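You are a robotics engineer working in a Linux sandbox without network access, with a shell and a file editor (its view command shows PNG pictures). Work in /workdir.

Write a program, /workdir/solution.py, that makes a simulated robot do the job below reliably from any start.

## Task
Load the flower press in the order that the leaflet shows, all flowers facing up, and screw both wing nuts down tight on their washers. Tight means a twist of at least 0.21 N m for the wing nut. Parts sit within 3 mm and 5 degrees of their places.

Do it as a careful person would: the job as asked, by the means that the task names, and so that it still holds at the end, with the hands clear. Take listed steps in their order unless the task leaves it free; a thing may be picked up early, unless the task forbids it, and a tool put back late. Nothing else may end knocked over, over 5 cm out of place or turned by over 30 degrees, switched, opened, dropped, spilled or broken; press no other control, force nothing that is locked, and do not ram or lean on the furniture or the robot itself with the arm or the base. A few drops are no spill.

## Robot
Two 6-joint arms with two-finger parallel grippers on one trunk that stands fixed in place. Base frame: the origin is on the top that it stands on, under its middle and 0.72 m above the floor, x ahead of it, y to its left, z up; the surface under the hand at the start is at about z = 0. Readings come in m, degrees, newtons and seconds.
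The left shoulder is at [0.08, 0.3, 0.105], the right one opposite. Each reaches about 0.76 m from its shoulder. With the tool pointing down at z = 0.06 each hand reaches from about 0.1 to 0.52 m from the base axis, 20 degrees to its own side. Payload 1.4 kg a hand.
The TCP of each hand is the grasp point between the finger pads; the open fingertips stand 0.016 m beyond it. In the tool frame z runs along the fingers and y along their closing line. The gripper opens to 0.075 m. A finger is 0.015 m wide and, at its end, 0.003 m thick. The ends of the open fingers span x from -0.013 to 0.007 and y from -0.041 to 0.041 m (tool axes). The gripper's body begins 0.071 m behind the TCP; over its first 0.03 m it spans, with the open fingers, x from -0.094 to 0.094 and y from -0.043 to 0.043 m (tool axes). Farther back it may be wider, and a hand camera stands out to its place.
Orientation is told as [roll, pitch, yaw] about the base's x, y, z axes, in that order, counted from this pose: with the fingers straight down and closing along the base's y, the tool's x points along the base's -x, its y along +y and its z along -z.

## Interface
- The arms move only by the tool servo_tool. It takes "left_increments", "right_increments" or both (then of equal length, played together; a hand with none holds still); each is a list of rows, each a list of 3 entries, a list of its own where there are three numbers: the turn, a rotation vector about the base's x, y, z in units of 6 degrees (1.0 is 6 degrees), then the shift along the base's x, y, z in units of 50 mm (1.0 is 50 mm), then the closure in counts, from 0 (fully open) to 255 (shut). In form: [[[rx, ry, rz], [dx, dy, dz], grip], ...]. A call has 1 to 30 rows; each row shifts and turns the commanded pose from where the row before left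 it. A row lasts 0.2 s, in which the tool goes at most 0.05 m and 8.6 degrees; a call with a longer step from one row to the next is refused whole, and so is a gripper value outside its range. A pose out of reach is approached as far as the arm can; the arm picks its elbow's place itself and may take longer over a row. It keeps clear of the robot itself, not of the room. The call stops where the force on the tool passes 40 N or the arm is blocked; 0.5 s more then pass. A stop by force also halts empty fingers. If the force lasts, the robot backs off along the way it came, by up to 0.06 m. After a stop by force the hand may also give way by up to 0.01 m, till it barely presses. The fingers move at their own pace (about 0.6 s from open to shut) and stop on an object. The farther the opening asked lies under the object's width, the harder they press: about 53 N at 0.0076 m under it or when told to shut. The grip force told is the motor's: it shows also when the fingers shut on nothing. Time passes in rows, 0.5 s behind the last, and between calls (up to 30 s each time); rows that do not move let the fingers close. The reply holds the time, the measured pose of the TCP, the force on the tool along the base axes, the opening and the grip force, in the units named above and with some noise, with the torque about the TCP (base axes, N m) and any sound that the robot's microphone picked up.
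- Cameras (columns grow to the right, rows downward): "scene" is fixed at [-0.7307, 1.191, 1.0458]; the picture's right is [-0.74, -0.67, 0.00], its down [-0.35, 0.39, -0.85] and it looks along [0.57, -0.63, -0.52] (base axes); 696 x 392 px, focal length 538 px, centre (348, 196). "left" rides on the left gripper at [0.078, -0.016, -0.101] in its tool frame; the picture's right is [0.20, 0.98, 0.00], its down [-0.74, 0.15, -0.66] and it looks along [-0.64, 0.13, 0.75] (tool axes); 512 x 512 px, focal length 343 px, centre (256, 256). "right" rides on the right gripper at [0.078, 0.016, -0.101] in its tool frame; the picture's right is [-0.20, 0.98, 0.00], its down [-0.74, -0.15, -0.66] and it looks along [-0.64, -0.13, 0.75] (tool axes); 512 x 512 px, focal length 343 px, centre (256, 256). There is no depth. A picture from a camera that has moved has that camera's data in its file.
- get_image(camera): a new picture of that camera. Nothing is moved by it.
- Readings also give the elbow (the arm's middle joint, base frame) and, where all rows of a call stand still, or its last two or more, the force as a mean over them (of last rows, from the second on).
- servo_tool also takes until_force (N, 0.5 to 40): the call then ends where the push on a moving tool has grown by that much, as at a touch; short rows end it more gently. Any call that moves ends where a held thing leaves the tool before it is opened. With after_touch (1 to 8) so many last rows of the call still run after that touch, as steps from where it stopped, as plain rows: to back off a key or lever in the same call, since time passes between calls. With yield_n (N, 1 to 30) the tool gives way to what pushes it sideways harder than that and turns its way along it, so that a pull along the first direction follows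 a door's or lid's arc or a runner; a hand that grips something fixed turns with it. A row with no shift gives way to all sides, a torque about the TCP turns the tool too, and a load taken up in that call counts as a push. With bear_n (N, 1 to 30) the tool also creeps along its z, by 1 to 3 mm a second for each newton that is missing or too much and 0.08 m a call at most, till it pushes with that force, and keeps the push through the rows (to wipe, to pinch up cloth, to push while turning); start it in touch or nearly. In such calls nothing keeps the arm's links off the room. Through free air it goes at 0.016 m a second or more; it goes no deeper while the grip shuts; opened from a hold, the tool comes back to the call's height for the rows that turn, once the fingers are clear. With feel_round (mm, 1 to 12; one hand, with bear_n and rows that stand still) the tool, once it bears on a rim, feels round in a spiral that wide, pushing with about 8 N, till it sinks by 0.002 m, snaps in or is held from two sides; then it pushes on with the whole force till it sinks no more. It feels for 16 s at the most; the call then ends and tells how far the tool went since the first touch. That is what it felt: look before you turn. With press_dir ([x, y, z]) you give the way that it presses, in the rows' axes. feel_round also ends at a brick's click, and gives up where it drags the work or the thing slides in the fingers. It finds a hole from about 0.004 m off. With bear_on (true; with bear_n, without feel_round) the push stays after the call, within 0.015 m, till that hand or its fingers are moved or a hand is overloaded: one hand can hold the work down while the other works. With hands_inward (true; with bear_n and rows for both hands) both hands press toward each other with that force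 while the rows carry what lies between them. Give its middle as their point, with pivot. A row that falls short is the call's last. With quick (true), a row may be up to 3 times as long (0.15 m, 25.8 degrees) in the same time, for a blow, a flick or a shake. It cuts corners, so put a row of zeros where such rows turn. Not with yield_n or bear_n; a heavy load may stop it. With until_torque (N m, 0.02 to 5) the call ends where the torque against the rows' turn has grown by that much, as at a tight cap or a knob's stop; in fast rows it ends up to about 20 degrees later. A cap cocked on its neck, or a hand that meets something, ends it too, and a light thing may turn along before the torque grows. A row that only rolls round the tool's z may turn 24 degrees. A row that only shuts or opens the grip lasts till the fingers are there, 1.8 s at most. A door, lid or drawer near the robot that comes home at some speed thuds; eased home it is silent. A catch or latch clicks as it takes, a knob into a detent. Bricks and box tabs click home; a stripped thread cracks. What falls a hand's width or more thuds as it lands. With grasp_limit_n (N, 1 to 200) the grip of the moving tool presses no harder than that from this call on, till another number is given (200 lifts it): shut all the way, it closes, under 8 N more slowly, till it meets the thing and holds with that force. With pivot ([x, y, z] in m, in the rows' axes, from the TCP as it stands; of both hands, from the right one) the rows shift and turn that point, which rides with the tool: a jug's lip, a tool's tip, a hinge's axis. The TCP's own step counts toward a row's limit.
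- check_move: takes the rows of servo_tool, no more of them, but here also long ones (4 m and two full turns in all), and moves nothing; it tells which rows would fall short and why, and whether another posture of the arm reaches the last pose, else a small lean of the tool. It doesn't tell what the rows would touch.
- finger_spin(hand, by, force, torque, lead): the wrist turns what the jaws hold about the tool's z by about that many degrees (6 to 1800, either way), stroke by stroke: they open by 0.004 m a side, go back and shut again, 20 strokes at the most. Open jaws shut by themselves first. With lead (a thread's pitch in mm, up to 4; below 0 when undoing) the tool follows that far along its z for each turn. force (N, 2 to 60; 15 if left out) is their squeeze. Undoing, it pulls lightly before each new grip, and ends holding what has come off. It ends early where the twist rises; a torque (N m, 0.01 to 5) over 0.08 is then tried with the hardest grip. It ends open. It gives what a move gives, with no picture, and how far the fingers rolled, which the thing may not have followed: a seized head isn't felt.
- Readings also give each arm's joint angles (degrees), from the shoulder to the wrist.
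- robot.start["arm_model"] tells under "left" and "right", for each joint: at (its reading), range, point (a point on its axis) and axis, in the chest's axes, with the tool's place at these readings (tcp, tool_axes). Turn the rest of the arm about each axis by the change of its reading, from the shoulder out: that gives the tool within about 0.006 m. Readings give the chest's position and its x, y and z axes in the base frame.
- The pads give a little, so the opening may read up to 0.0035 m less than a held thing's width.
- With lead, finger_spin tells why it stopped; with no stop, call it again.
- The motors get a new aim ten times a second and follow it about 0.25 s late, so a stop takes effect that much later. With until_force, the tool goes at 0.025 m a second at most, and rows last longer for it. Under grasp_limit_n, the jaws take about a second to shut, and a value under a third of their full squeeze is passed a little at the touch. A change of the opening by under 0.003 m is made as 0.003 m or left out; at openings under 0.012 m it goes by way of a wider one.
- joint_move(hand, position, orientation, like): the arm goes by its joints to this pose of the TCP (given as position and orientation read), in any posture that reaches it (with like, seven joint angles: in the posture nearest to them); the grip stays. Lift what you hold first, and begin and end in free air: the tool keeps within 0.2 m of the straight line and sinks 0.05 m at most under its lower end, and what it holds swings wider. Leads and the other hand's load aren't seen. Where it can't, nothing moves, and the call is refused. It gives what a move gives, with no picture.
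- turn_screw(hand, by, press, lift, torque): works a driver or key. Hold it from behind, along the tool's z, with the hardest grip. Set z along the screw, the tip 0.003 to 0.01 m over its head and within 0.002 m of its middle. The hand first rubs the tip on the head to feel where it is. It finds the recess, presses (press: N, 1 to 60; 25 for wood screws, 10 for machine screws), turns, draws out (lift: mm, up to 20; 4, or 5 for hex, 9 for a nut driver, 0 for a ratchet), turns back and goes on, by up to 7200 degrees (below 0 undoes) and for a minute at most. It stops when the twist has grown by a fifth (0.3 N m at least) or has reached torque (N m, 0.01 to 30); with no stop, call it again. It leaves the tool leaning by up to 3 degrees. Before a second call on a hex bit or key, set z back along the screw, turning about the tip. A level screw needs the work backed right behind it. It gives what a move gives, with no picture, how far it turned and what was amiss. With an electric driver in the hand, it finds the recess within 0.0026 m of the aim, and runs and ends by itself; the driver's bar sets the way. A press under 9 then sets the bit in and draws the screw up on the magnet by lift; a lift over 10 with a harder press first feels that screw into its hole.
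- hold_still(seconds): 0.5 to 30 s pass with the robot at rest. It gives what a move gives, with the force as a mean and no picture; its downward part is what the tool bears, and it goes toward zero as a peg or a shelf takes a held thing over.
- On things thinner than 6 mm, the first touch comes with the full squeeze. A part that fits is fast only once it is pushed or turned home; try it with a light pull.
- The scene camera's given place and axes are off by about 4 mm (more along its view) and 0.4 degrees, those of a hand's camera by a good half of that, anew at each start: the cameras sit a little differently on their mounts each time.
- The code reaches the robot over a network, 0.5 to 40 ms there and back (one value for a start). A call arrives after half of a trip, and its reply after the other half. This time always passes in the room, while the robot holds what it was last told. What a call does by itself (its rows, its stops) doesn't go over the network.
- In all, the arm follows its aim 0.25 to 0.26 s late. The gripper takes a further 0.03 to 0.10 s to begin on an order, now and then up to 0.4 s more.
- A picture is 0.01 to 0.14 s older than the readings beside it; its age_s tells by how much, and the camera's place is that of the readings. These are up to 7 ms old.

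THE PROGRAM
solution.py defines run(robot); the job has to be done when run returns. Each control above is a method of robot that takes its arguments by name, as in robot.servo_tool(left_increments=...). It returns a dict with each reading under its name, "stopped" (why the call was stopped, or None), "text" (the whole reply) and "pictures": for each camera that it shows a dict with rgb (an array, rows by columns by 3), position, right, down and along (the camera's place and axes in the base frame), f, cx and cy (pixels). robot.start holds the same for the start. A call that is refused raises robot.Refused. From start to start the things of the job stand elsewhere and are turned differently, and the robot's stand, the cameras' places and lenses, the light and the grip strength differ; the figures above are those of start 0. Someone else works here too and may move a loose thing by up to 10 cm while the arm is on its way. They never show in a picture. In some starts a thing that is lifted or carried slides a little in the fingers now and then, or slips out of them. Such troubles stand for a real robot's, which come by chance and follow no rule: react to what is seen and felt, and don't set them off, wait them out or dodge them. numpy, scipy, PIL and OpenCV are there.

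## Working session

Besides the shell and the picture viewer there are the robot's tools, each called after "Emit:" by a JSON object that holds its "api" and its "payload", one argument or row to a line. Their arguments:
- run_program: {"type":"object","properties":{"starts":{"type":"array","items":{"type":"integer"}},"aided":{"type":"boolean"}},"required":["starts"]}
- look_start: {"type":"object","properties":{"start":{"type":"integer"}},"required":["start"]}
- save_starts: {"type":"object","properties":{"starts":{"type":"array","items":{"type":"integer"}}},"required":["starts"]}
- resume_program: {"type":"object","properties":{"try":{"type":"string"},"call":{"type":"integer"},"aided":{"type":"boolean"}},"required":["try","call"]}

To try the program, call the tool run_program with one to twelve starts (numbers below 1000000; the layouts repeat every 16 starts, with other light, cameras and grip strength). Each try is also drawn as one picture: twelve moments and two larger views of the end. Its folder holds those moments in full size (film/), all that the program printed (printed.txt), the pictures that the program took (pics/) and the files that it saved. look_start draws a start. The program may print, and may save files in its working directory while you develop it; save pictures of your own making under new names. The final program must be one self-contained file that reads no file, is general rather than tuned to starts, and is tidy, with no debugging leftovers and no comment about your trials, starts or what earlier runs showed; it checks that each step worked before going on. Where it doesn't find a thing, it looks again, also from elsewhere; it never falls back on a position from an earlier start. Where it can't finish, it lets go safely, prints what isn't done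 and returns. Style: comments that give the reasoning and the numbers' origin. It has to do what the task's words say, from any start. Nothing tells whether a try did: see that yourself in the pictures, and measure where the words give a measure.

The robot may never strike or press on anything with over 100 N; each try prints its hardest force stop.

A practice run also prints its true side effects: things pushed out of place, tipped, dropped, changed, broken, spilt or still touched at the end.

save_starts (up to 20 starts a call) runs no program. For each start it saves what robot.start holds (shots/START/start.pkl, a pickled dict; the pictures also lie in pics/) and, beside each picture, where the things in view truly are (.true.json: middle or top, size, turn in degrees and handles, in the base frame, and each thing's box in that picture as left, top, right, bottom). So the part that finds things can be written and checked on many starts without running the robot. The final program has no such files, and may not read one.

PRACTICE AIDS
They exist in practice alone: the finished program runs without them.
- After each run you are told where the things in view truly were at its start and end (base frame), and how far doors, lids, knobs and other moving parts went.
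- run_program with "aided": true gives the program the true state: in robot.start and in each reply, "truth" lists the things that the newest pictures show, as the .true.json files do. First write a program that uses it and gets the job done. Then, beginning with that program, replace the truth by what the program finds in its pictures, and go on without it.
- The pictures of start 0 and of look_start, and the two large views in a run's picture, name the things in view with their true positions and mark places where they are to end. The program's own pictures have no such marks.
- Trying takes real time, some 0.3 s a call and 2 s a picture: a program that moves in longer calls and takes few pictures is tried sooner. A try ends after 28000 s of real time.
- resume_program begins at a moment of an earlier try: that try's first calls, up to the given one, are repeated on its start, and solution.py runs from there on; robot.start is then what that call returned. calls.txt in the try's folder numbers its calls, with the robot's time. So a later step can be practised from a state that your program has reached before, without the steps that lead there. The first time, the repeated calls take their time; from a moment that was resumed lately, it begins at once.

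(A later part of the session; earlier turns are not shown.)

Emit:
{"api": "run_program", "payload": {
  "starts": [6,1,24]
}}

```text
start 6: the program ran to its end; ended at 101 s after 112 calls; force stops 0; side effects: none; picture: runs/004_start6/film.png
truly, at the start (base frame, m): corrugated card pad middle [0.275, 0.195, 0.017], turned 0.0 degrees; flower blotter middle [0.275, -0.177, 0.016], turned 0.0 degrees; corrugated card pad middle [0.275, 0.277, 0.017], turned 0.0 degrees; flower blotter middle [0.275, -0.259, 0.016], turned 0.0 degrees; corrugated card pad middle [0.275, 0.359, 0.017], turned 0.0 degrees; flower blotter middle [0.275, -0.095, 0.016], turned 0.0 degrees; corrugated card pad middle [0.275, 0.441, 0.017], turned 0.0 degrees; flower press lid middle [0.275, -0.34, 0.02], turned 0.0 degrees; wing nut middle [0.097, -0.013, 0.005], turned -6.0 degrees; flower press base middle [0.275, 0.05, 0.033], turned -90.0 degrees; project board middle [0.275, 0.05, 0.008], turned -90.0 degrees; leaflet middle [0.516, 0.024, 0.273], turned -94.0 degrees; project board middle [0.085, 0.338, -0.156], turned -90.0 degrees; filled resin mould middle [0.7, 0.33, 0.146], turned 90.0 degrees; yellow t-shirt middle [0.14, 0.64, 0.032], its own corners (two of the hem, then the upper outer ends) [[0.144, 0.561, 0.001], [0.141, 0.633, 0.001], [0.244, 0.679, 0.001], [0.065, 0.579, 0.001]], the middle of its top edge [0.165, 0.734, 0.002], 21% lying open; dish of teal paint middle [0.71, 0.44, 0.148], turned 90.0 degrees
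truly, at the end (base frame, m): corrugated card pad middle [0.275, 0.195, 0.017], turned 0.0 degrees; flower blotter middle [0.275, -0.177, 0.016], turned 0.0 degrees; corrugated card pad middle [0.275, 0.277, 0.017], turned 0.0 degrees; flower blotter middle [0.275, -0.259, 0.016], turned 0.0 degrees; corrugated card pad middle [0.275, 0.359, 0.017], turned 0.0 degrees; flower blotter middle [0.275, -0.095, 0.016], turned 0.0 degrees; corrugated card pad middle [0.275, 0.441, 0.017], turned 0.0 degrees; flower press lid middle [0.275, -0.34, 0.02], turned 0.0 degrees; washer middle [0.19, 0.025, 0.017], turned -90.0 degrees; washer middle [0.19, -0.025, 0.017], turned -90.0 degrees; wing nut middle [0.21, 0.119, 0.011], turned 34.0 degrees; wing nut middle [0.097, -0.013, 0.005], turned -6.0 degrees; flower press base middle [0.275, 0.05, 0.033], turned -90.0 degrees; project board middle [0.275, 0.05, 0.008], turned -90.0 degrees; leaflet middle [0.516, 0.024, 0.273], turned -94.0 degrees; project board middle [0.085, 0.338, -0.156], turned -90.0 degrees

start 1: the program ran to its end; ended at 100 s after 112 calls; force stops 0; side effects: none; picture: runs/004_start1/film.png
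truly, at the start (base frame, m): corrugated card pad middle [0.275, 0.195, 0.017], turned 0.0 degrees; flower blotter middle [0.275, -0.177, 0.016], turned 0.0 degrees; corrugated card pad middle [0.275, 0.277, 0.017], turned 0.0 degrees; flower blotter middle [0.275, -0.259, 0.016], turned 0.0 degrees; corrugated card pad middle [0.275, 0.359, 0.017], turned 0.0 degrees; flower blotter middle [0.275, -0.095, 0.016], turned 0.0 degrees; corrugated card pad middle [0.275, 0.441, 0.017], turned 0.0 degrees; flower press lid middle [0.275, -0.34, 0.02], turned 0.0 degrees; wing nut middle [0.072, 0.054, 0.005], turned 112.0 degrees; wing nut middle [0.099, 0.158, 0.005], turned 146.0 degrees; flower press base middle [0.275, 0.05, 0.033], turned -90.0 degrees; project board middle [0.275, 0.05, 0.008], turned -90.0 degrees; leaflet middle [0.502, 0.042, 0.273], turned -88.0 degrees; yellow t-shirt middle [0.14, 0.64, 0.032], its own corners (two of the hem, then the upper outer ends) [[0.144, 0.561, 0.001], [0.141, 0.633, 0.001], [0.244, 0.679, 0.001], [0.065, 0.579, 0.001]], the middle of its top edge [0.165, 0.734, 0.002], 21% lying open; gift tag rack middle [0.715, -0.26, 0.147], turned 90.0 degrees; round gift tag middle [0.715, -0.332, 0.154], turned 90.0 degrees
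truly, at the end (base frame, m): corrugated card pad middle [0.275, 0.195, 0.017], turned 0.0 degrees; flower blotter middle [0.275, -0.177, 0.016], turned 0.0 degrees; corrugated card pad middle [0.275, 0.277, 0.017], turned 0.0 degrees; flower blotter middle [0.275, -0.259, 0.016], turned 0.0 degrees; corrugated card pad middle [0.275, 0.359, 0.017], turned 0.0 degrees; flower blotter middle [0.275, -0.095, 0.016], turned 0.0 degrees; corrugated card pad middle [0.275, 0.441, 0.017], turned 0.0 degrees; flower press lid middle [0.275, -0.34, 0.02], turned 0.0 degrees; washer middle [0.19, 0.025, 0.017], turned -90.0 degrees; washer middle [0.19, -0.025, 0.017], turned -90.0 degrees; wing nut middle [0.072, 0.054, 0.005], turned 112.0 degrees; wing nut middle [0.099, 0.158, 0.005], turned 146.0 degrees; flower press base middle [0.275, 0.05, 0.033], turned -90.0 degrees; project board middle [0.275, 0.05, 0.008], turned -90.0 degrees; leaflet middle [0.502, 0.042, 0.273], turned -88.0 degrees; yellow t-shirt middle [0.14, 0.64, 0.032], its own corners (two of the hem, then the upper outer ends) [[0.144, 0.561, 0.001], [0.141, 0.633, 0.001], [0.244, 0.679, 0.001], [0.065, 0.579, 0.001]], the middle of its top edge [0.165, 0.734, 0.002], 21% lying open

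start 24: the program ran to its end; ended at 100 s after 112 calls; force stops 0; side effects: none; picture: runs/004_start24/film.png
truly, at the start (base frame, m): corrugated card pad middle [0.275, 0.195, 0.017], turned 0.0 degrees; flower blotter middle [0.275, -0.177, 0.016], turned 0.0 degrees; corrugated card pad middle [0.275, 0.277, 0.017], turned 0.0 degrees; flower blotter middle [0.275, -0.259, 0.016], turned 0.0 degrees; corrugated card pad middle [0.275, 0.359, 0.017], turned 0.0 degrees; flower blotter middle [0.275, -0.095, 0.016], turned 0.0 degrees; corrugated card pad middle [0.275, 0.441, 0.017], turned 0.0 degrees; flower press lid middle [0.275, -0.34, 0.02], turned 0.0 degrees; wing nut middle [0.117, -0.044, 0.005], turned 38.0 degrees; wing nut middle [0.079, 0.08, 0.005], turned 93.0 degrees; flower press base middle [0.275, 0.05, 0.033], turned -90.0 degrees; project board middle [0.275, 0.05, 0.008], turned -90.0 degrees; leaflet middle [0.513, 0.103, 0.273], turned -90.0 degrees; filled resin mould middle [0.7, 0.33, 0.146], turned 90.0 degrees; yellow t-shirt middle [0.14, 0.64, 0.032], its own corners (two of the hem, then the upper outer ends) [[0.144, 0.561, 0.001], [0.141, 0.633, 0.001], [0.244, 0.679, 0.001], [0.065, 0.579, 0.001]], the middle of its top edge [0.165, 0.734, 0.002], 21% lying open; gift tag rack middle [0.715, -0.26, 0.147], turned 90.0 degrees
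truly, at the end (base frame, m): corrugated card pad middle [0.275, 0.195, 0.017], turned 0.0 degrees; flower blotter middle [0.275, -0.177, 0.016], turned 0.0 degrees; corrugated card pad middle [0.275, 0.277, 0.017], turned 0.0 degrees; flower blotter middle [0.275, -0.259, 0.016], turned 0.0 degrees; corrugated card pad middle [0.275, 0.359, 0.017], turned 0.0 degrees; flower blotter middle [0.275, -0.095, 0.016], turned 0.0 degrees; corrugated card pad middle [0.275, 0.441, 0.017], turned 0.0 degrees; flower press lid middle [0.275, -0.34, 0.02], turned 0.0 degrees; washer middle [0.19, 0.025, 0.017], turned -90.0 degrees; washer middle [0.19, -0.025, 0.017], turned -90.0 degrees; wing nut middle [0.117, -0.044, 0.005], turned 38.0 degrees; wing nut middle [0.079, 0.08, 0.005], turned 93.0 degrees; flower press base middle [0.275, 0.05, 0.033], turned -90.0 degrees; project board middle [0.275, 0.05, 0.008], turned -90.0 degrees; yellow t-shirt middle [0.14, 0.64, 0.032], its own corners (two of the hem, then the upper outer ends) [[0.144, 0.561, 0.001], [0.141, 0.633, 0.001], [0.244, 0.679, 0.001], [0.065, 0.579, 0.001]], the middle of its top edge [0.165, 0.734, 0.002], 21% lying open; leaflet middle [0.513, 0.103, 0.273], turned -90.0 degrees
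```

```bash
cd /workdir; ls runs
```

```text
002_start1
003_start2
004_start1
004_start24
004_start6
```

```bash
cd /workdir; python3 -c "
from PIL import Image
import glob
im=Image.new('RGB',(512*3,512*2))
for j,s in enumerate([6,1,24]):
    f=sorted(glob.glob(f'runs/004_start{s}/pics/*_left.png'))[1:]
    g=sorted(glob.glob(f'runs/004_start{s}/pics/*_right.png'))[1:]
    im.paste(Image.open(f[6]),(512*j,0)); im.paste(Image.open(g[3]),(512*j,512))
im.save('/tmp/a.png')
"
```

```text
(no output)
```

View /tmp/a.png

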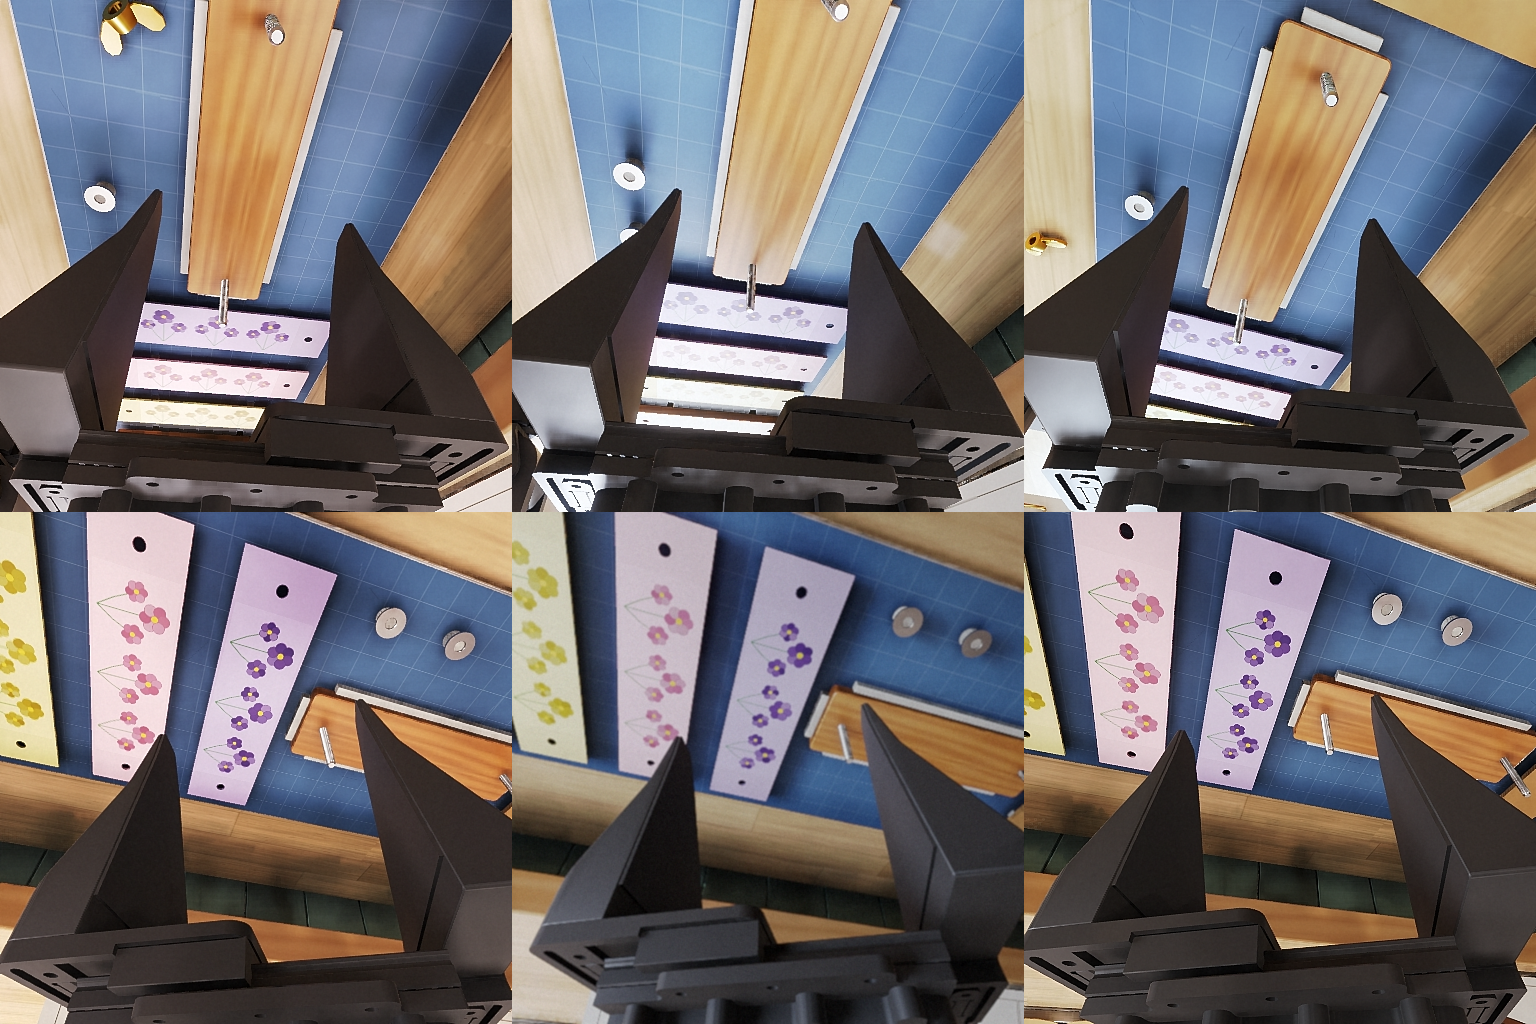

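```bash
cd /workdir/dev; cat > v0.py <<'EOF'
import numpy as np, cv2, glob, json, pickle
from scipy.spatial.transform import Rotation as Rot
from PIL import Image
R0=np.diag([-1.,1,-1])
def T_(R,p):
    T=np.eye(4); T[:3,:3]=R; T[:3,3]=p; return T
def inv(T): return T_(T[:3,:3].T,-T[:3,:3].T@T[:3,3])
def ortho(R):
    u,_,v=np.linalg.svd(R); return u@v
def camT(pc): return T_(ortho(np.array([pc['right'],pc['down'],pc['along']]).T),pc['position'])
def proj(T,K,X):
    Y=(np.asarray(X,float)-T[:3,3])@T[:3,:3]
    z=np.maximum(Y[...,2:],1e-3)
    return Y[...,:2]/z*K[0]+K[1:],Y[...,2]
def twist(x,p):
    R=Rot.from_rotvec(x[:3]).as_matrix(); return T_(R,p-R@p+x[3:])
def samp(im,uv):
    sh=uv.shape[:-1]; uv=uv.reshape(-1,2).astype(np.float32); n=len(uv)
    pad=(-n)%1024; uv=np.vstack([uv,np.zeros((pad,2),np.float32)]).reshape(-1,1024,2)
    o=cv2.remap(im,uv[...,0],uv[...,1],cv2.INTER_LINEAR,borderMode=cv2.BORDER_CONSTANT,borderValue=np.nan)
    return o.reshape(-1,*im.shape[2:])[:n].reshape(*sh,*im.shape[2:])
def rect(img,T,K,z,x0,x1,y0,y1,res):
    xs=np.arange(x0,x1,res); ys=np.arange(y0,y1,res)
    X=np.stack(np.broadcast_arrays(xs[:,None],ys[None,:],z),-1)
    uv,d=proj(T,K,X); uv[d<0.01]=-99
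    return cv2.remap(img,uv[...,0].astype(np.float32),uv[...,1].astype(np.float32),cv2.INTER_LINEAR)
def load(run):
    log,am=pickle.load(open(run+'/log.pkl','rb'))
    fs=sorted(f for f in glob.glob(run+'/pics/*.png') if '/000_' not in f)
    return [(l,np.array(Image.open(f).convert('RGB'))) for l,f in zip(log,fs)],am
def blue(img):
    f=cv2.GaussianBlur(img.astype(np.float32),(0,0),0.8)+8
    return np.log((f[...,1]+f[...,2])/2/f[...,0])
EOF
cat > t1.py <<'EOF'
from v0 import *
img=np.array(Image.open('../runs/003_start2/pics/031_right.png').convert('RGB'))
pc=json.load(open('../runs/003_start2/pics/031_right.json'))
K=np.array([pc['f'],pc['cx']-.5,pc['cy']-.5])
# hand-picked corners
uv=np.array([[1225,56],[1319,37],[1340,287],[1281,292],[1093,82],[1181,66],[1369,27],[1469,8],[1371,282],[1254,299]],float)-[1024,0]
X=np.array([[.175,-.204],[.175,-.15],[.375,-.15],[.375,-.204],[.175,-.286],[.175,-.232],[.175,-.122],[.175,-.068],[.375,-.122],[.375,-.232]]); X=np.c_[X,np.full(len(X),.017)]
from scipy.optimize import least_squares
T0=camT(pc)
r=least_squares(lambda x:(proj(twist(x,T0[:3,3])@T0,K,X)[0]-uv).ravel(),np.zeros(6))
print(np.degrees(r.x[:3]),r.x[3:]*1e3,np.abs(r.fun).max())
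T=twist(r.x,T0[:3,3])@T0
a=rect(img,T,K,.006,.14,.41,-.30,-.02,.0003); b=rect(img,T,K,.017,.14,.41,-.30,-.02,.0003)
a=np.clip(a.astype(float)*1.8,0,255).astype(np.uint8)
for im in(a,b):
  for x in np.arange(.155,.4,.02): cv2.circle(im,(5,int((x-.14)/.0003)),2,(255,0,0),-1)
  for y in np.arange(-.29,0,.02): cv2.circle(im,(int((y+.3)/.0003),5),2,(255,0,0),-1)
Image.fromarray(np.hstack([a,b])).save('/tmp/a.png')
EOF
python3 t1.py
```

```text
[0.87663733 1.40235522 0.94830151] [ 0.20657079 -7.25261696  2.55434122] 1.9930542163019709
```

View /tmp/a.png

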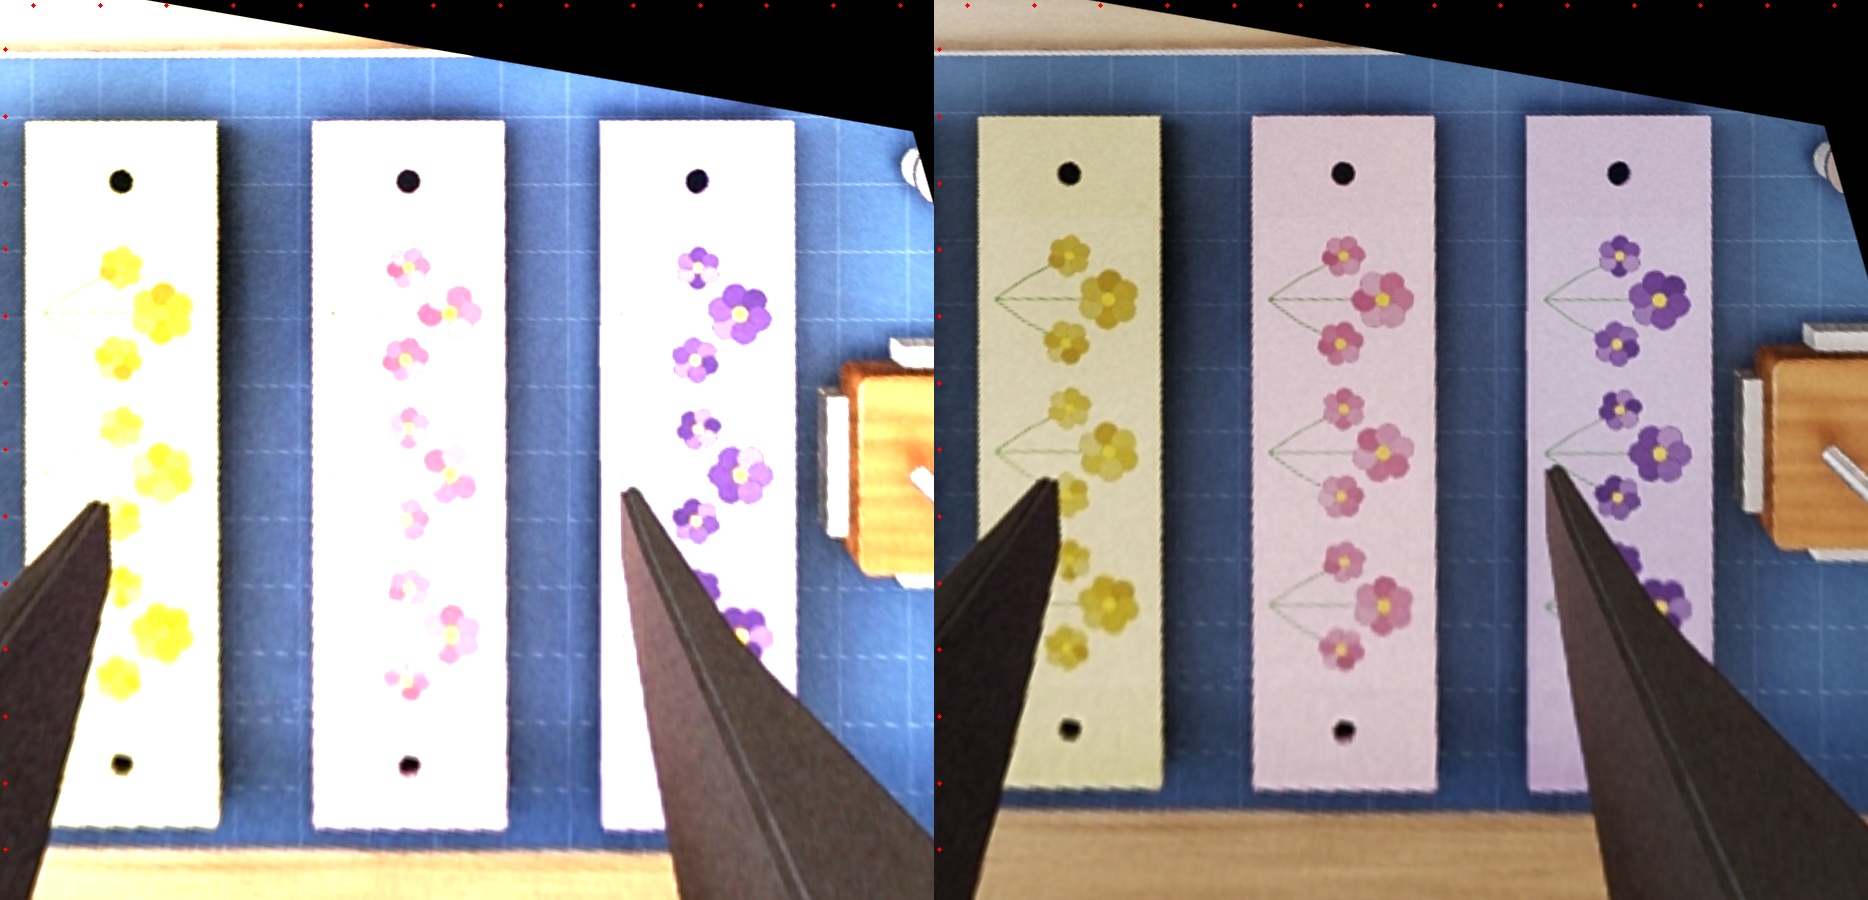

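```bash
cd /workdir/dev; cat > v1.py <<'EOF'
from v0 import *
G=.02; ZM=.006
def ridges(img):
    """subpixel ridge points on blue ground: uv, normal, weight"""
    f=img.astype(np.float32)
    g=np.log(.6*f[...,0]+.4*f[...,1]+15)
    s=cv2.GaussianBlur(g,(0,0),1.3)
    gx=cv2.Sobel(s,-1,1,0,ksize=3)/8; gy=cv2.Sobel(s,-1,0,1,ksize=3)/8
    xx=cv2.Sobel(s,-1,2,0,ksize=3)/4; yy=cv2.Sobel(s,-1,0,2,ksize=3)/4; xy=cv2.Sobel(s,-1,1,1,ksize=3)/4
    d=np.hypot((xx-yy)/2,xy); l1=(xx+yy)/2-d; l2=(xx+yy)/2+d
    a=.5*np.arctan2(2*xy,xx-yy)+np.pi/2; nx,ny=np.cos(a),np.sin(a)
    t=-(gx*nx+gy*ny)/np.minimum(l1,-1e-9)
    b=blue(img); m=(b>.17)&(f[...,2]>f[...,1]*1.05)&(f[...,2]>40)
    m=cv2.erode(cv2.morphologyEx(m.astype(np.uint8),cv2.MORPH_CLOSE,np.ones((3,3))),np.ones((11,11)))>0
    m[:4]=m[-4:]=0; m[:,:4]=m[:,-4:]=0
    if m.sum()<500: return np.zeros((0,2)),np.zeros((0,2)),np.zeros(0)
    noise=np.median(np.abs(l2[m]))
    ok=m&(np.abs(t*nx)<.55)&(np.abs(t*ny)<.55)&(-l1>3*noise)&(np.abs(l2)<-.5*l1)
    v,u=np.nonzero(ok)
    return np.c_[u+(t*nx)[ok],v+(t*ny)[ok]],np.c_[nx[ok],ny[ok]],np.minimum(-l1[ok]/noise/8,1)
def rays(T,K,uv):
    return np.concatenate([(uv-K[1:])/K[0],np.ones(uv.shape[:-1]+(1,))],-1)@T[:3,:3].T
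def back(T,K,uv,z):
    d=rays(T,K,np.asarray(uv,float)); return T[:3,3]+d*((z-T[2,3])/np.minimum(d[...,2:],-1e-3))
def classify(T,K,uv,n):
    t=np.c_[-n[:,1],n[:,0]]; d=back(T,K,uv+t,ZM)-back(T,K,uv,ZM); d/=np.linalg.norm(d,axis=1)[:,None]
    k=(np.abs(d[:,0])>np.abs(d[:,1])).astype(int)   # coordinate that is constant along the line
    return k,np.abs(d[np.arange(len(d)),k])<.33
def grid_search(T,K,rd,span=7):
    uv,n,w=rd; k,ok=classify(T,K,uv,n); X=back(T,K,uv,ZM); ok&=np.linalg.norm(X-T[:3,3],axis=1)<2.2*T[2,3]
    i=np.nonzero(ok)[0]; i=i[np.linspace(0,len(i)-1,min(len(i),900)).astype(int)]
    d=rays(T,K,uv[i]); k=k[i]; w=w[i]
    best=(0,)
    hs=(T[2,3]-ZM)*np.exp(np.arange(-.14,.141,.02))
    A=np.radians(np.arange(-span,span+.1,span/4))
    for a in A:
      for b in A:
        for c in np.radians(np.arange(-span-1,span+1.1,1.5)):
            R=Rot.from_rotvec([a,b,c]).as_matrix(); e=d@R.T
            u=e[np.arange(len(e)),k]/-e[:,2]
            E=np.exp((2j*np.pi/G*hs[:,None]*u).astype(np.complex64))*w
            s0=E[:,k==0].sum(1); s1=E[:,k==1].sum(1); s=np.abs(s0)+np.abs(s1); j=s.argmax()
            if s[j]>best[0]: best=(s[j],R,hs[j],np.angle([s0[j],s1[j]]))
    s,R,h,ph=best
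    p=-ph/2/np.pi*G; p=p+np.round((T[:2,3]-p)/G)*G
    return T_(R@T[:3,:3],[*p,h+ZM]),s/w.sum()
def grid_fit(T,K,rd,scales=(6,4,2.5,1.5,1.2,1.,1.)):
    uv,n,w0=rd
    k,ok=classify(T,K,uv,n); uv,k,w0=uv[ok],k[ok],w0[ok]; ar=np.arange(len(k))
    for sc in scales:
        X=back(T,K,uv,ZM); X[ar,k]=np.round(X[ar,k]/G)*G
        D=np.zeros_like(X); D[ar,1-k]=1e-3
        p,_=proj(T,K,X); t=proj(T,K,X+D)[0]-p; nn=np.c_[-t[:,1],t[:,0]]/np.linalg.norm(t,axis=1)[:,None]
        r=((uv-p)*nn).sum(1)
        J=np.stack([((proj(twist(e*1e-5,T[:3,3])@T,K,X)[0]-p)*nn).sum(1)/1e-5 for e in np.eye(6)],1)
        w=w0*np.clip(1-(r/sc)**2,0,1)**2*(np.abs(X[:,0])<.115)*(np.abs(X[:,1])<.415)
        H=J.T@(J*w[:,None])
        x=np.linalg.solve(H+np.eye(6)*1e-3,J.T@(w*r)); T=twist(x,T[:3,3])@T
    return T,w.sum(),np.sqrt((w*r*r).sum()/w.sum()),H,w.sum()/w0.sum()
SL=[.145,.227,.309,.391,-.145,-.227,-.309,-.39]
def lattice(T,K,img,n=2):
    b=blue(img); f=img.astype(np.float32); m=np.where(f.max(2)<25,0,np.where(b>.17,1.,-1.)).astype(np.float32)
    m[380:]=0
    uv=np.stack(np.meshgrid(np.arange(2,512,4),np.arange(2,380,4)),-1).reshape(-1,2).astype(float); v=m[uv[:,1].astype(int),uv[:,0].astype(int)]
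    X=back(T,K,uv,.012); res=[]
    for i in range(-n,n+1):
        for j in range(-n,n+1):
            x=X[:,0]+i*G; y=X[:,1]+j*G
            mod=(np.abs(x)<.12)&(np.abs(y)<.42)&~((np.abs(x)<.033)&(np.abs(y)<.104))
            for s in SL: mod&=~((np.abs(x)<.1)&(np.abs(y-s)<.027))
            res.append(((v*mod).sum(),i,j))
    res.sort(reverse=True); T=T.copy(); T[:2,3]+=np.array(res[0][1:])*G
    return T,res[0][0]-res[1][0]
EOF
cat > t2.py <<'EOF'
from v1 import *
import sys,time
out={}
for s in (6,1,24):
    data,am=load(f'../runs/004_start{s}'); res=[]
    for i,((h,p,e,pc,r),img) in enumerate(data):
        K=np.array([pc['f'],pc['cx']-.5,pc['cy']-.5]); T0=camT(pc); T0[:2,3]-=[.275,.05]
        t=time.time(); rd=ridges(img)
        T,sc=grid_search(T0,K,rd); T,mg=lattice(T,K,img); T,w,rms,H,fr=grid_fit(T,K,rd)
        tool=T_(Rot.from_euler('xyz',r[h+'_orientation'],degrees=True).as_matrix()@R0,np.array(r[h+'_position'])-[.275,.05,0])
        tt=T@inv(T0)@tool
        if s==6: print(h[0],i,p,e,'sc %.2f mg %d w %d fr %.2f rms %.2f'%(sc,mg,w,fr,rms),Rot.from_matrix(T[:3,:3]@T0[:3,:3].T).as_rotvec(degrees=True).round(2),((tt-tool)[:3,3]*1e3).round(1))
        res.append((h,T,T0,tool,r,w,fr,H))
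    out[s]=(res,am)
pickle.dump(out,open('cal.pkl','wb'))
EOF
time python3 t2.py
```

```text
l 0 [0.22, 0.3, 0.14] [0, 0, 0] sc 0.90 mg 866 w 866 fr 0.72 rms 0.27 [ 1.07 -0.5  -1.21] [-2.2  0.  -0.6]
l 1 [0.22, 0.38, 0.1] [0, 0, 0] sc 0.94 mg 742 w 686 fr 0.66 rms 0.30 [ 0.39 -0.04 -1.24] [-2.8  0.9 -0. ]
l 2 [0.26, 0.28, 0.05] [0, 0, 0] sc 0.92 mg 78 w 662 fr 0.75 rms 0.25 [ 0.99 -0.23 -1.33] [17.6  1.1  0.4]
l 3 [0.22, 0.2, 0.14] [0, 0, 0] sc 0.91 mg 1164 w 1489 fr 0.73 rms 0.28 [ 1.05 -1.01 -1.19] [-1.9  1.8 -1.2]
l 4 [0.22, 0.15, 0.12] [0, 0, -45] sc 0.95 mg 1047 w 2085 fr 0.75 rms 0.28 [ 0.73 -1.2  -1.02] [-0.1  3.3 -1.9]
l 5 [0.275, 0.09, 0.14] [0, 0, -90] sc 0.95 mg 330 w 2305 fr 0.77 rms 0.28 [ 0.71 -1.27 -0.88] [1.1 2.1 0.1]
l 6 [0.275, 0.07, 0.1] [0, 0, -90] sc 0.94 mg 349 w 2436 fr 0.72 rms 0.29 [ 0.86 -1.18 -1.03] [ 1.4  2.9 -0.1]
l 7 [0.255, 0.07, 0.1] [0, 0, -90] sc 0.94 mg 248 w 2405 fr 0.73 rms 0.28 [ 0.89 -1.13 -1.1 ] [ 1.7  2.6 -0.9]
l 8 [0.275, 0.07, 0.1] [0, 0, -90] sc 0.95 mg 365 w 2414 fr 0.72 rms 0.28 [ 0.83 -1.27 -1.21] [ 0.4  1.6 -0.2]
l 9 [0.295, 0.07, 0.1] [0, 0, -90] sc 0.94 mg 221 w 2636 fr 0.74 rms 0.28 [ 0.75 -1.23 -1.18] [ 0.5  1.4 -0. ]
l 10 [0.275, 0.07, 0.1] [0, 0, -90] sc 0.95 mg 241 w 2387 fr 0.70 rms 0.29 [ 0.96 -1.15 -1.06] [ 1.4  2.7 -0.6]
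l 11 [0.275, 0.09, 0.1] [0, 0, -90] sc 0.94 mg 386 w 2557 fr 0.76 rms 0.26 [ 0.91 -1.04 -1.29] [ 0.5  1.6 -0.4]
l 12 [0.275, 0.07, 0.1] [0, 0, -90] sc 0.93 mg 354 w 2454 fr 0.72 rms 0.28 [ 0.8  -1.29 -1.01] [ 1.6  2.3 -0.2]
l 13 [0.275, 0.05, 0.1] [0, 0, -90] sc 0.93 mg 369 w 2442 fr 0.72 rms 0.28 [ 0.7  -1.23 -1.07] [ 1.7  2.9 -0.7]
l 14 [0.275, 0.07, 0.1] [0, 0, -90] sc 0.95 mg 342 w 2383 fr 0.71 rms 0.29 [ 0.96 -1.13 -1.22] [ 0.3  1.6 -0.7]
l 15 [0.275, 0.07, 0.085] [0, 0, -90] sc 0.93 mg 270 w 2475 fr 0.70 rms 0.29 [ 0.89 -1.17 -1.25] [ 0.2  1.7 -0.4]
l 16 [0.275, 0.07, 0.1] [0, 0, -90] sc 0.94 mg 350 w 2447 fr 0.72 rms 0.28 [ 0.87 -1.26 -1.22] [ 0.2  1.5 -0.9]
l 17 [0.275, 0.07, 0.1] [0, 0, -80] sc 0.95 mg 316 w 2667 fr 0.73 rms 0.29 [ 0.74 -1.26 -1.35] [ 0.5  1.9 -0.3]
l 18 [0.275, 0.07, 0.1] [0, 0, -90] sc 0.95 mg 245 w 2389 fr 0.71 rms 0.29 [ 0.95 -1.12 -0.91] [ 1.5  3.  -0.7]
l 19 [0.275, 0.07, 0.1] [0, 0, -100] sc 0.94 mg 284 w 2562 fr 0.74 rms 0.27 [ 0.85 -1.05 -0.89] [ 2.4  2.2 -1. ]
l 20 [0.275, 0.07, 0.1] [0, 0, -90] sc 0.95 mg 351 w 2380 fr 0.71 rms 0.29 [ 0.84 -1.25 -1.35] [ 0.4  1.6 -0.2]
l 21 [0.275, 0.135, 0.09] [0, 0, -140] sc 0.93 mg 1069 w 2982 fr 0.74 rms 0.28 [ 0.8  -0.77 -1.2 ] [ 1.6  0.7 -0.1]
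l 22 [0.275, 0.135, 0.09] [0, 0, -90] sc 0.93 mg 1321 w 1906 fr 0.78 rms 0.26 [ 0.9  -1.07 -1.38] [0.4 1.8 0.1]
l 23 [0.275, 0.135, 0.09] [0, 0, -40] sc 0.96 mg 1031 w 2158 fr 0.66 rms 0.33 [ 0.79 -1.17 -1.52] [-0.9  1.8 -0.9]
l 24 [0.275, 0.135, 0.09] [0, 0, 10] sc 0.95 mg 882 w 1287 fr 0.76 rms 0.26 [ 0.99 -0.84 -1.42] [-2.2  1.5 -1.5]
l 25 [0.275, 0.135, 0.09] [0, 0, 50] sc 0.92 mg 611 w 1912 fr 0.72 rms 0.28 [ 1.31 -0.91 -1.45] [-2.7  0.3 -1.2]
l 26 [0.275, 0.0, 0.09] [0, 0, 30] sc 0.96 mg 940 w 2317 fr 0.69 rms 0.32 [ 1.21 -1.25 -1.09] [-1.6  0.4 -2.1]
l 27 [0.275, -0.035, 0.09] [0, 0, -30] sc 0.95 mg 1048 w 1260 fr 0.72 rms 0.29 [ 1.19 -1.25 -0.96] [ 0.2  1.6 -2.5]
l 28 [0.275, -0.035, 0.09] [0, 0, -90] sc 0.93 mg 246 w 2254 fr 0.73 rms 0.27 [ 1.17 -1.39 -0.85] [ 1.6  1.8 -2.5]
l 29 [0.275, -0.035, 0.09] [0, 0, -150] sc 0.92 mg 972 w 1748 fr 0.73 rms 0.24 [ 0.84 -0.89 -0.88] [ 2.7  0.9 -2. ]
l 30 [0.22, 0.05, 0.1] [20, 0, -90] sc 0.97 mg 344 w 2070 fr 0.71 rms 0.32 [ 1.07 -1.28 -1.04] [ 1.2  2.9 -0.7]
l 31 [0.22, 0.05, 0.1] [-20, 0, -90] sc 0.96 mg 288 w 1913 fr 0.75 rms 0.28 [ 0.26 -1.56 -1.24] [ 3.2  2.  -2.4]
l 32 [0.22, 0.05, 0.1] [0, 20, -90] sc 0.97 mg 190 w 2526 fr 0.73 rms 0.28 [ 0.07 -0.99 -1.48] [ 1.3 -0.1 -1.7]
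l 33 [0.22, 0.05, 0.1] [0, -20, -90] sc 0.97 mg 106 w 1587 fr 0.72 rms 0.29 [ 1.08 -1.58 -0.77] [ 0.8  3.7 -3.2]
l 34 [0.19, 0.025, 0.05] [0, 0, -60] sc 0.97 mg 252 w 1970 fr 0.65 rms 0.34 [ 0.87 -1.34 -1.06] [ 1.8  3.9 -2.3]
l 35 [0.22, -0.08, 0.08] [0, 0, 0] sc 0.93 mg 906 w 1821 fr 0.74 rms 0.24 [ 1.34 -1.5  -0.97] [-0.1  2.  -4.6]
l 36 [0.22, 0.15, 0.14] [0, 0, 0] sc 0.94 mg 970 w 1631 fr 0.73 rms 0.27 [ 1.22 -1.18 -1.14] [-2.1  2.1 -1.9]
l 37 [0.25, 0.33, 0.14] [0, 0, 0] sc 0.93 mg 5 w 565 fr 0.66 rms 0.28 [ 1.38 -0.04 -0.93] [16.8 -0.1  0.6]
r 38 [0.22, -0.26, 0.14] [0, 0, 0] sc 0.92 mg 451 w 917 fr 0.77 rms 0.24 [-0.31  0.24 -1.11] [ 0.3 -2.4 -2.9]
r 39 [0.26, -0.3, 0.06] [0, 0, 0] sc 0.92 mg 21 w 648 fr 0.79 rms 0.22 [-0.07 -0.08 -1.2 ] [19.6 -0.8 -2.7]
r 40 [0.26, -0.18, 0.05] [0, 0, 0] sc 0.92 mg 8 w 626 fr 0.84 rms 0.16 [-0.95  0.23 -1.09] [20.  -3.8 -3.4]
r 41 [0.22, -0.1, 0.14] [0, 0, 30] sc 0.94 mg 1197 w 1721 fr 0.77 rms 0.28 [-0.92 -0.35 -1.24] [ 0.4 -3.5 -5.3]
r 42 [0.275, 0.0, 0.14] [0, 0, 90] sc 0.97 mg 706 w 2226 fr 0.79 rms 0.27 [-1.38 -0.54 -1.44] [ 1.3 -2.9 -5.7]
r 43 [0.275, 0.03, 0.1] [0, 0, 90] sc 0.96 mg 304 w 2640 fr 0.75 rms 0.28 [-1.59 -0.39 -1.24] [ 2.  -4.  -6.3]
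r 44 [0.255, 0.03, 0.1] [0, 0, 90] sc 0.96 mg 300 w 2457 fr 0.76 rms 0.28 [-1.69 -0.4  -1.13] [ 1.8 -3.7 -7.6]
r 45 [0.275, 0.03, 0.1] [0, 0, 90] sc 0.96 mg 332 w 2657 fr 0.76 rms 0.27 [-1.43 -0.49 -1.11] [ 0.4 -2.4 -6.7]
r 46 [0.295, 0.03, 0.1] [0, 0, 90] sc 0.96 mg 269 w 2818 fr 0.76 rms 0.27 [-1.39 -0.51 -1.22] [ 0.9 -2.6 -6. ]
r 47 [0.275, 0.03, 0.1] [0, 0, 90] sc 0.96 mg 292 w 2639 fr 0.75 rms 0.28 [-1.62 -0.32 -1.13] [ 1.7 -3.4 -6.8]
r 48 [0.275, -0.035, 0.09] [0, 0, 150] sc 0.96 mg 1190 w 2996 fr 0.76 rms 0.28 [-1.38 -0.29 -1.12] [-1.1 -3.  -5.8]
r 49 [0.275, -0.035, 0.09] [0, 0, 90] sc 0.95 mg 1328 w 1877 fr 0.80 rms 0.26 [-1.32 -0.42 -1.02] [ 0.5 -2.5 -5.3]
r 50 [0.275, -0.035, 0.09] [0, 0, 30] sc 0.97 mg 1059 w 1825 fr 0.69 rms 0.31 [-1.18 -0.1  -0.87] [ 0.5 -4.4 -6.1]
r 51 [0.275, -0.035, 0.09] [0, 0, -30] sc 0.94 mg 1238 w 1479 fr 0.73 rms 0.28 [-1.14  0.05 -0.85] [-1.  -5.3 -5.6]
r 52 [0.22, -0.05, 0.1] [20, 0, 60] sc 0.95 mg 1150 w 1730 fr 0.83 rms 0.23 [-1.56 -0.45 -1.2 ] [ 2.  -3.2 -6.4]
r 53 [0.22, -0.05, 0.1] [-20, 0, 60] sc 0.95 mg 859 w 1653 fr 0.76 rms 0.28 [-0.87 -0.7  -1.06] [ 2.3 -3.9 -5.7]
r 54 [0.22, -0.05, 0.1] [0, 20, 60] sc 0.93 mg 1347 w 1890 fr 0.77 rms 0.26 [-1.16 -1.51 -1.05] [ 2.4 -2.8 -6.3]
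r 55 [0.22, -0.05, 0.1] [0, -20, 60] sc 0.95 mg 818 w 2011 fr 0.80 rms 0.26 [-1.44  0.01 -1.01] [ 1.6 -4.9 -6.6]
real	1m31.794s
user	1m31.000s
sys	0m0.924s
```

```bash
cd /workdir/dev; cat > t3.py <<'EOF'
from v1 import *
from scipy.optimize import least_squares
np.set_printoptions(linewidth=200,suppress=True)
out=pickle.load(open('cal.pkl','rb'))
J=[0,1,3,4,5,6]
def screws(m,q):
    T=np.eye(4); P=[];A=[]
    for i in J:
        p=np.array(m['point'][i])+[-.275,-.05,.105]; a=np.array(m['axis'][i]); a=a/np.linalg.norm(a)
        P.append(T[:3,:3]@p+T[:3,3]); A.append(T[:3,:3]@a)
        T=T@twist(np.r_[a*np.radians(q[i]-m['at'][i]),0,0,0],p)
    return np.array(P),np.array(A),T
def apply(P,A,d):
    T=np.eye(4)
    for p,a,x in zip(P,A,d): T=T@twist(np.r_[a*x,0,0,0],p)
    return T
def err(Ta,Tb,tool):
    D=Ta@inv(Tb); return np.r_[Rot.from_matrix(D[:3,:3]).as_rotvec()*.15,(D@tool-tool)[:3,3]]*1e3
for s,(res,am) in out.items():
  for hand in('left','right'):
    D=[];qp=np.array(am[hand]['at'])
    for h,T,T0,tool,r,w,fr,H in res:
        if h!=hand: continue
        q=np.array(r[h+'_joint angles']); P,A,Tf=screws(am[h],q)
        fk=Tf@T_(np.array(am[h]['tool_axes']).T,np.array(am[h]['tcp'])+[-.275,-.05,.105])
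        D.append(dict(T=T,T0=T0,tool=tool,P=P,A=A,q=q[J],dq=(q-qp)[J],fk=err(fk,tool,tool),H=H)); qp=q
    def model(x,d,lvl):
        P,A=d['P'],d['A']; dl=x[:6].copy()
        if lvl>=1: dl+=x[6:12]*np.tanh(d['dq']/.4)
        if lvl>=2:
            tau=lambda i,c:np.cross(c-P[i],[0,0,-1.])@A[i]
            w=P[5]; e=P[2]; g=(P[5]+d['tool'][:3,3])/2
            dl+=x[12:18]*np.array([0,tau(1,e*.3+P[3]*.35+g*.35),tau(2,P[3]*.5+g*.5),tau(3,g),tau(4,g),tau(5,g)])
        return apply(P,A,dl)@d['T0']@twist(x[18:24],np.zeros(3))
    def E(x,lvl):
        e=np.array([err(d['T'],model(x,d,lvl),d['tool']) for d in D]); e[:,3:5]=(e[:,3:5]+10)%20-10; return e
    for d in D:
        pass
    for lvl in(0,1,2):
        x=np.zeros(24)
        e0=np.array([err(d['T'],d['T0'],d['tool']) for d in D]); 
        good=[d for d,e in zip(D,e0) if np.linalg.norm(e[3:5]-np.median(e0[:,3:5],0))<14]
        x=least_squares(lambda x:np.r_[np.array([err(d['T'],model(x,d,lvl),d['tool']) for d in good]).ravel(),x[:18]*1,x[18:21]/.005*.3,x[21:]/.002*.3],x,loss='soft_l1').x
        e=E(x,lvl)
        print(s,hand,lvl,len(good),'off',np.degrees(x[:6]).round(2),'bl',np.degrees(x[6:12]).round(2),'g',np.degrees(x[12:18]).round(1),'cam',np.degrees(x[18:21]).round(2),(x[21:]*1e3).round(1),'\n     rms',e.std(0).round(2))
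    print('fk err',np.abs([d['fk'] for d in D]).max(0).round(2))
EOF
python3 t3.py
```

```text
6 left 0 36 off [ 0.55  0.12  0.96 -0.96  1.38 -0.6 ] bl [ 0.  0.  0. -0.  0. -0.] g [-0.  0.  0. -0. -0.  0.] cam [-0.21  0.03  0.06] [ 0.1  0.6 -3.6] 
     rms [0.8  0.39 0.44 0.88 0.88 0.8 ]
6 left 1 36 off [ 0.61  0.15  0.96 -0.97  1.42 -0.56] bl [-0.16 -0.01  0.01 -0.04 -0.13 -0.09] g [-0. -0.  0.  0.  0.  0.] cam [-0.22  0.04  0.04] [ 0.3  0.6 -3.8] 
     rms [0.8  0.33 0.21 0.76 0.76 0.79]
6 left 2 36 off [ 0.61 -0.77  0.1  -0.5   1.4  -0.57] bl [-0.15 -0.06 -0.   -0.05 -0.06 -0.09] g [  0.    2.9   1.9   6.6   9.  -11.7] cam [0.07 0.06 0.05] [ 0.3 -0.8 -2. ] 
     rms [0.67 0.33 0.22 0.65 0.69 0.57]
fk err [0.37 0.36 0.36 0.62 0.46 0.38]
6 right 0 16 off [ 0.03  0.34  1.08 -0.43  0.98  1.09] bl [-0.  0. -0. -0. -0.  0.] g [-0. -0.  0. -0.  0. -0.] cam [-0.03 -0.05  0.05] [-1.   0.6  0.6] 
     rms [0.97 0.82 0.45 1.13 0.88 1.17]
6 right 1 16 off [ 0.03  0.31  0.95 -0.33  1.    1.12] bl [-0.09 -0.1  -0.11 -0.19 -0.18 -0.13] g [ 0. -0.  0. -0. -0.  0.] cam [ 0.04 -0.04  0.04] [-0.9  0.2  1. ] 
     rms [0.89 0.69 0.32 1.08 0.79 1.12]
6 right 2 16 off [ 0.01 -0.63  0.22  0.09  0.91  1.11] bl [-0.1  -0.16 -0.14 -0.16 -0.31 -0.14] g [ 0.   2.8  2.   7.  -2.3  6.5] cam [ 0.16 -0.11 -0.03] [-0.7 -0.7  2.7] 
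     rms [0.71 0.41 0.34 0.72 0.67 0.77]
fk err [0.25 0.32 0.26 0.63 0.31 0.39]
1 left 0 37 off [ 1.14 -2.08  4.08 -4.78 -0.97  2.32] bl [ 0.  0.  0. -0. -0. -0.] g [ 0.  0. -0.  0.  0.  0.] cam [-0.3  -0.14 -0.12] [-1.4  2.4 -5.4] 
     rms [0.89 0.84 0.41 1.37 2.41 3.08]
1 left 1 37 off [ 1.17 -2.06  3.99 -4.71 -0.94  2.34] bl [-0.08  0.08  0.02  0.   -0.19 -0.04] g [-0. -0. -0. -0.  0. -0.] cam [-0.33 -0.14 -0.13] [-1.4  2.2 -5.4] 
     rms [0.98 0.77 0.28 1.33 2.44 3.03]
1 left 2 37 off [ 1.09 -4.9   5.57 -3.83 -1.13  2.27] bl [-0.07 -0.06 -0.02 -0.09 -0.08 -0.04] g [ 0.  10.2 -9.2 10.6 19.1 -3.2] cam [0.23 0.05 0.04] [-1.4 -0.3 -2.3] 
     rms [0.97 0.65 0.31 1.07 2.5  1.37]
fk err [0.3  0.25 0.27 0.29 0.49 0.44]
1 right 0 17 off [-0.09  0.31  0.18  0.43  1.84  2.08] bl [ 0. -0.  0. -0.  0. -0.] g [-0. -0. -0. -0.  0.  0.] cam [0.21 0.05 0.11] [-1.   0.9 -6.3] 
     rms [0.43 0.55 0.39 0.91 1.14 0.47]
1 right 1 17 off [-0.08  0.32 -0.1   0.67  1.88  2.09] bl [-0.13 -0.06  0.01 -0.1  -0.21 -0.05] g [0. 0. 0. 0. 0. 0.] cam [0.26 0.08 0.12] [-0.9  0.1 -5.6] 
     rms [0.34 0.47 0.25 0.77 0.84 0.34]
1 right 2 17 off [-0.07  0.28 -1.87  1.06  1.85  2.1 ] bl [-0.13 -0.07 -0.04 -0.1  -0.27 -0.06] g [ 0.   0.1  5.9  3.9 -0.8  0.7] cam [0.28 0.07 0.11] [-0.9 -0.9 -4.4] 
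     rms [0.37 0.34 0.26 0.48 0.79 0.3 ]
fk err [0.17 0.32 0.28 0.44 0.41 0.45]
24 left 0 34 off [-2.7   0.72  0.85  2.49 -1.52  3.74] bl [ 0. -0.  0.  0. -0.  0.] g [0. 0. 0. 0. 0. 0.] cam [-0.13  0.11  0.14] [-0.7  1.1 -6.1] 
     rms [0.76 0.89 0.46 3.12 1.7  0.86]
24 left 1 34 off [-2.66  0.73  0.96  2.37 -1.5   3.76] bl [-0.12  0.    0.05  0.04 -0.2  -0.09] g [-0. -0. -0. -0.  0.  0.] cam [-0.14  0.11  0.13] [-0.6  1.4 -6.5] 
     rms [0.76 0.91 0.27 3.19 1.57 0.89]
24 left 2 34 off [-2.68 -0.1  -0.06  2.89 -1.52  3.75] bl [-0.11 -0.03  0.02  0.02 -0.09 -0.08] g [  0.    2.7   2.7  11.    5.3 -21.4] cam [0.09 0.12 0.14] [-0.5  0.2 -4.9] 
     rms [0.68 0.63 0.26 3.25 1.55 0.71]
fk err [0.28 0.28 0.27 0.81 0.49 0.51]
24 right 0 16 off [ 2.23 -0.43  1.41 -3.2   2.37  4.01] bl [ 0.  0.  0. -0. -0.  0.] g [-0. -0. -0.  0. -0.  0.] cam [-0.23 -0.03 -0.06] [ 0.1  0.7 -2.1] 
     rms [1.15 0.82 0.43 1.88 1.51 1.62]
24 right 1 16 off [ 2.18 -0.51  1.57 -3.32  2.35  3.97] bl [-0.09 -0.05 -0.11 -0.12 -0.04 -0.09] g [ 0.  0.  0.  0.  0. -0.] cam [-0.17 -0.03 -0.08] [ 0.5  1.1 -2.1] 
     rms [1.07 0.78 0.33 1.94 1.51 1.61]
24 right 2 16 off [ 2.13 -2.57  3.48 -2.76  2.15  3.9 ] bl [-0.09 -0.11 -0.04 -0.03  0.05 -0.09] g [-0.   5.4 -8.1 13.9 10.8  2.8] cam [ 0.14 -0.26 -0.27] [0.6 0.  0.9] 
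     rms [1.01 0.59 0.3  1.76 1.36 0.92]
fk err [0.26 0.28 0.29 0.29 0.42 0.47]
```

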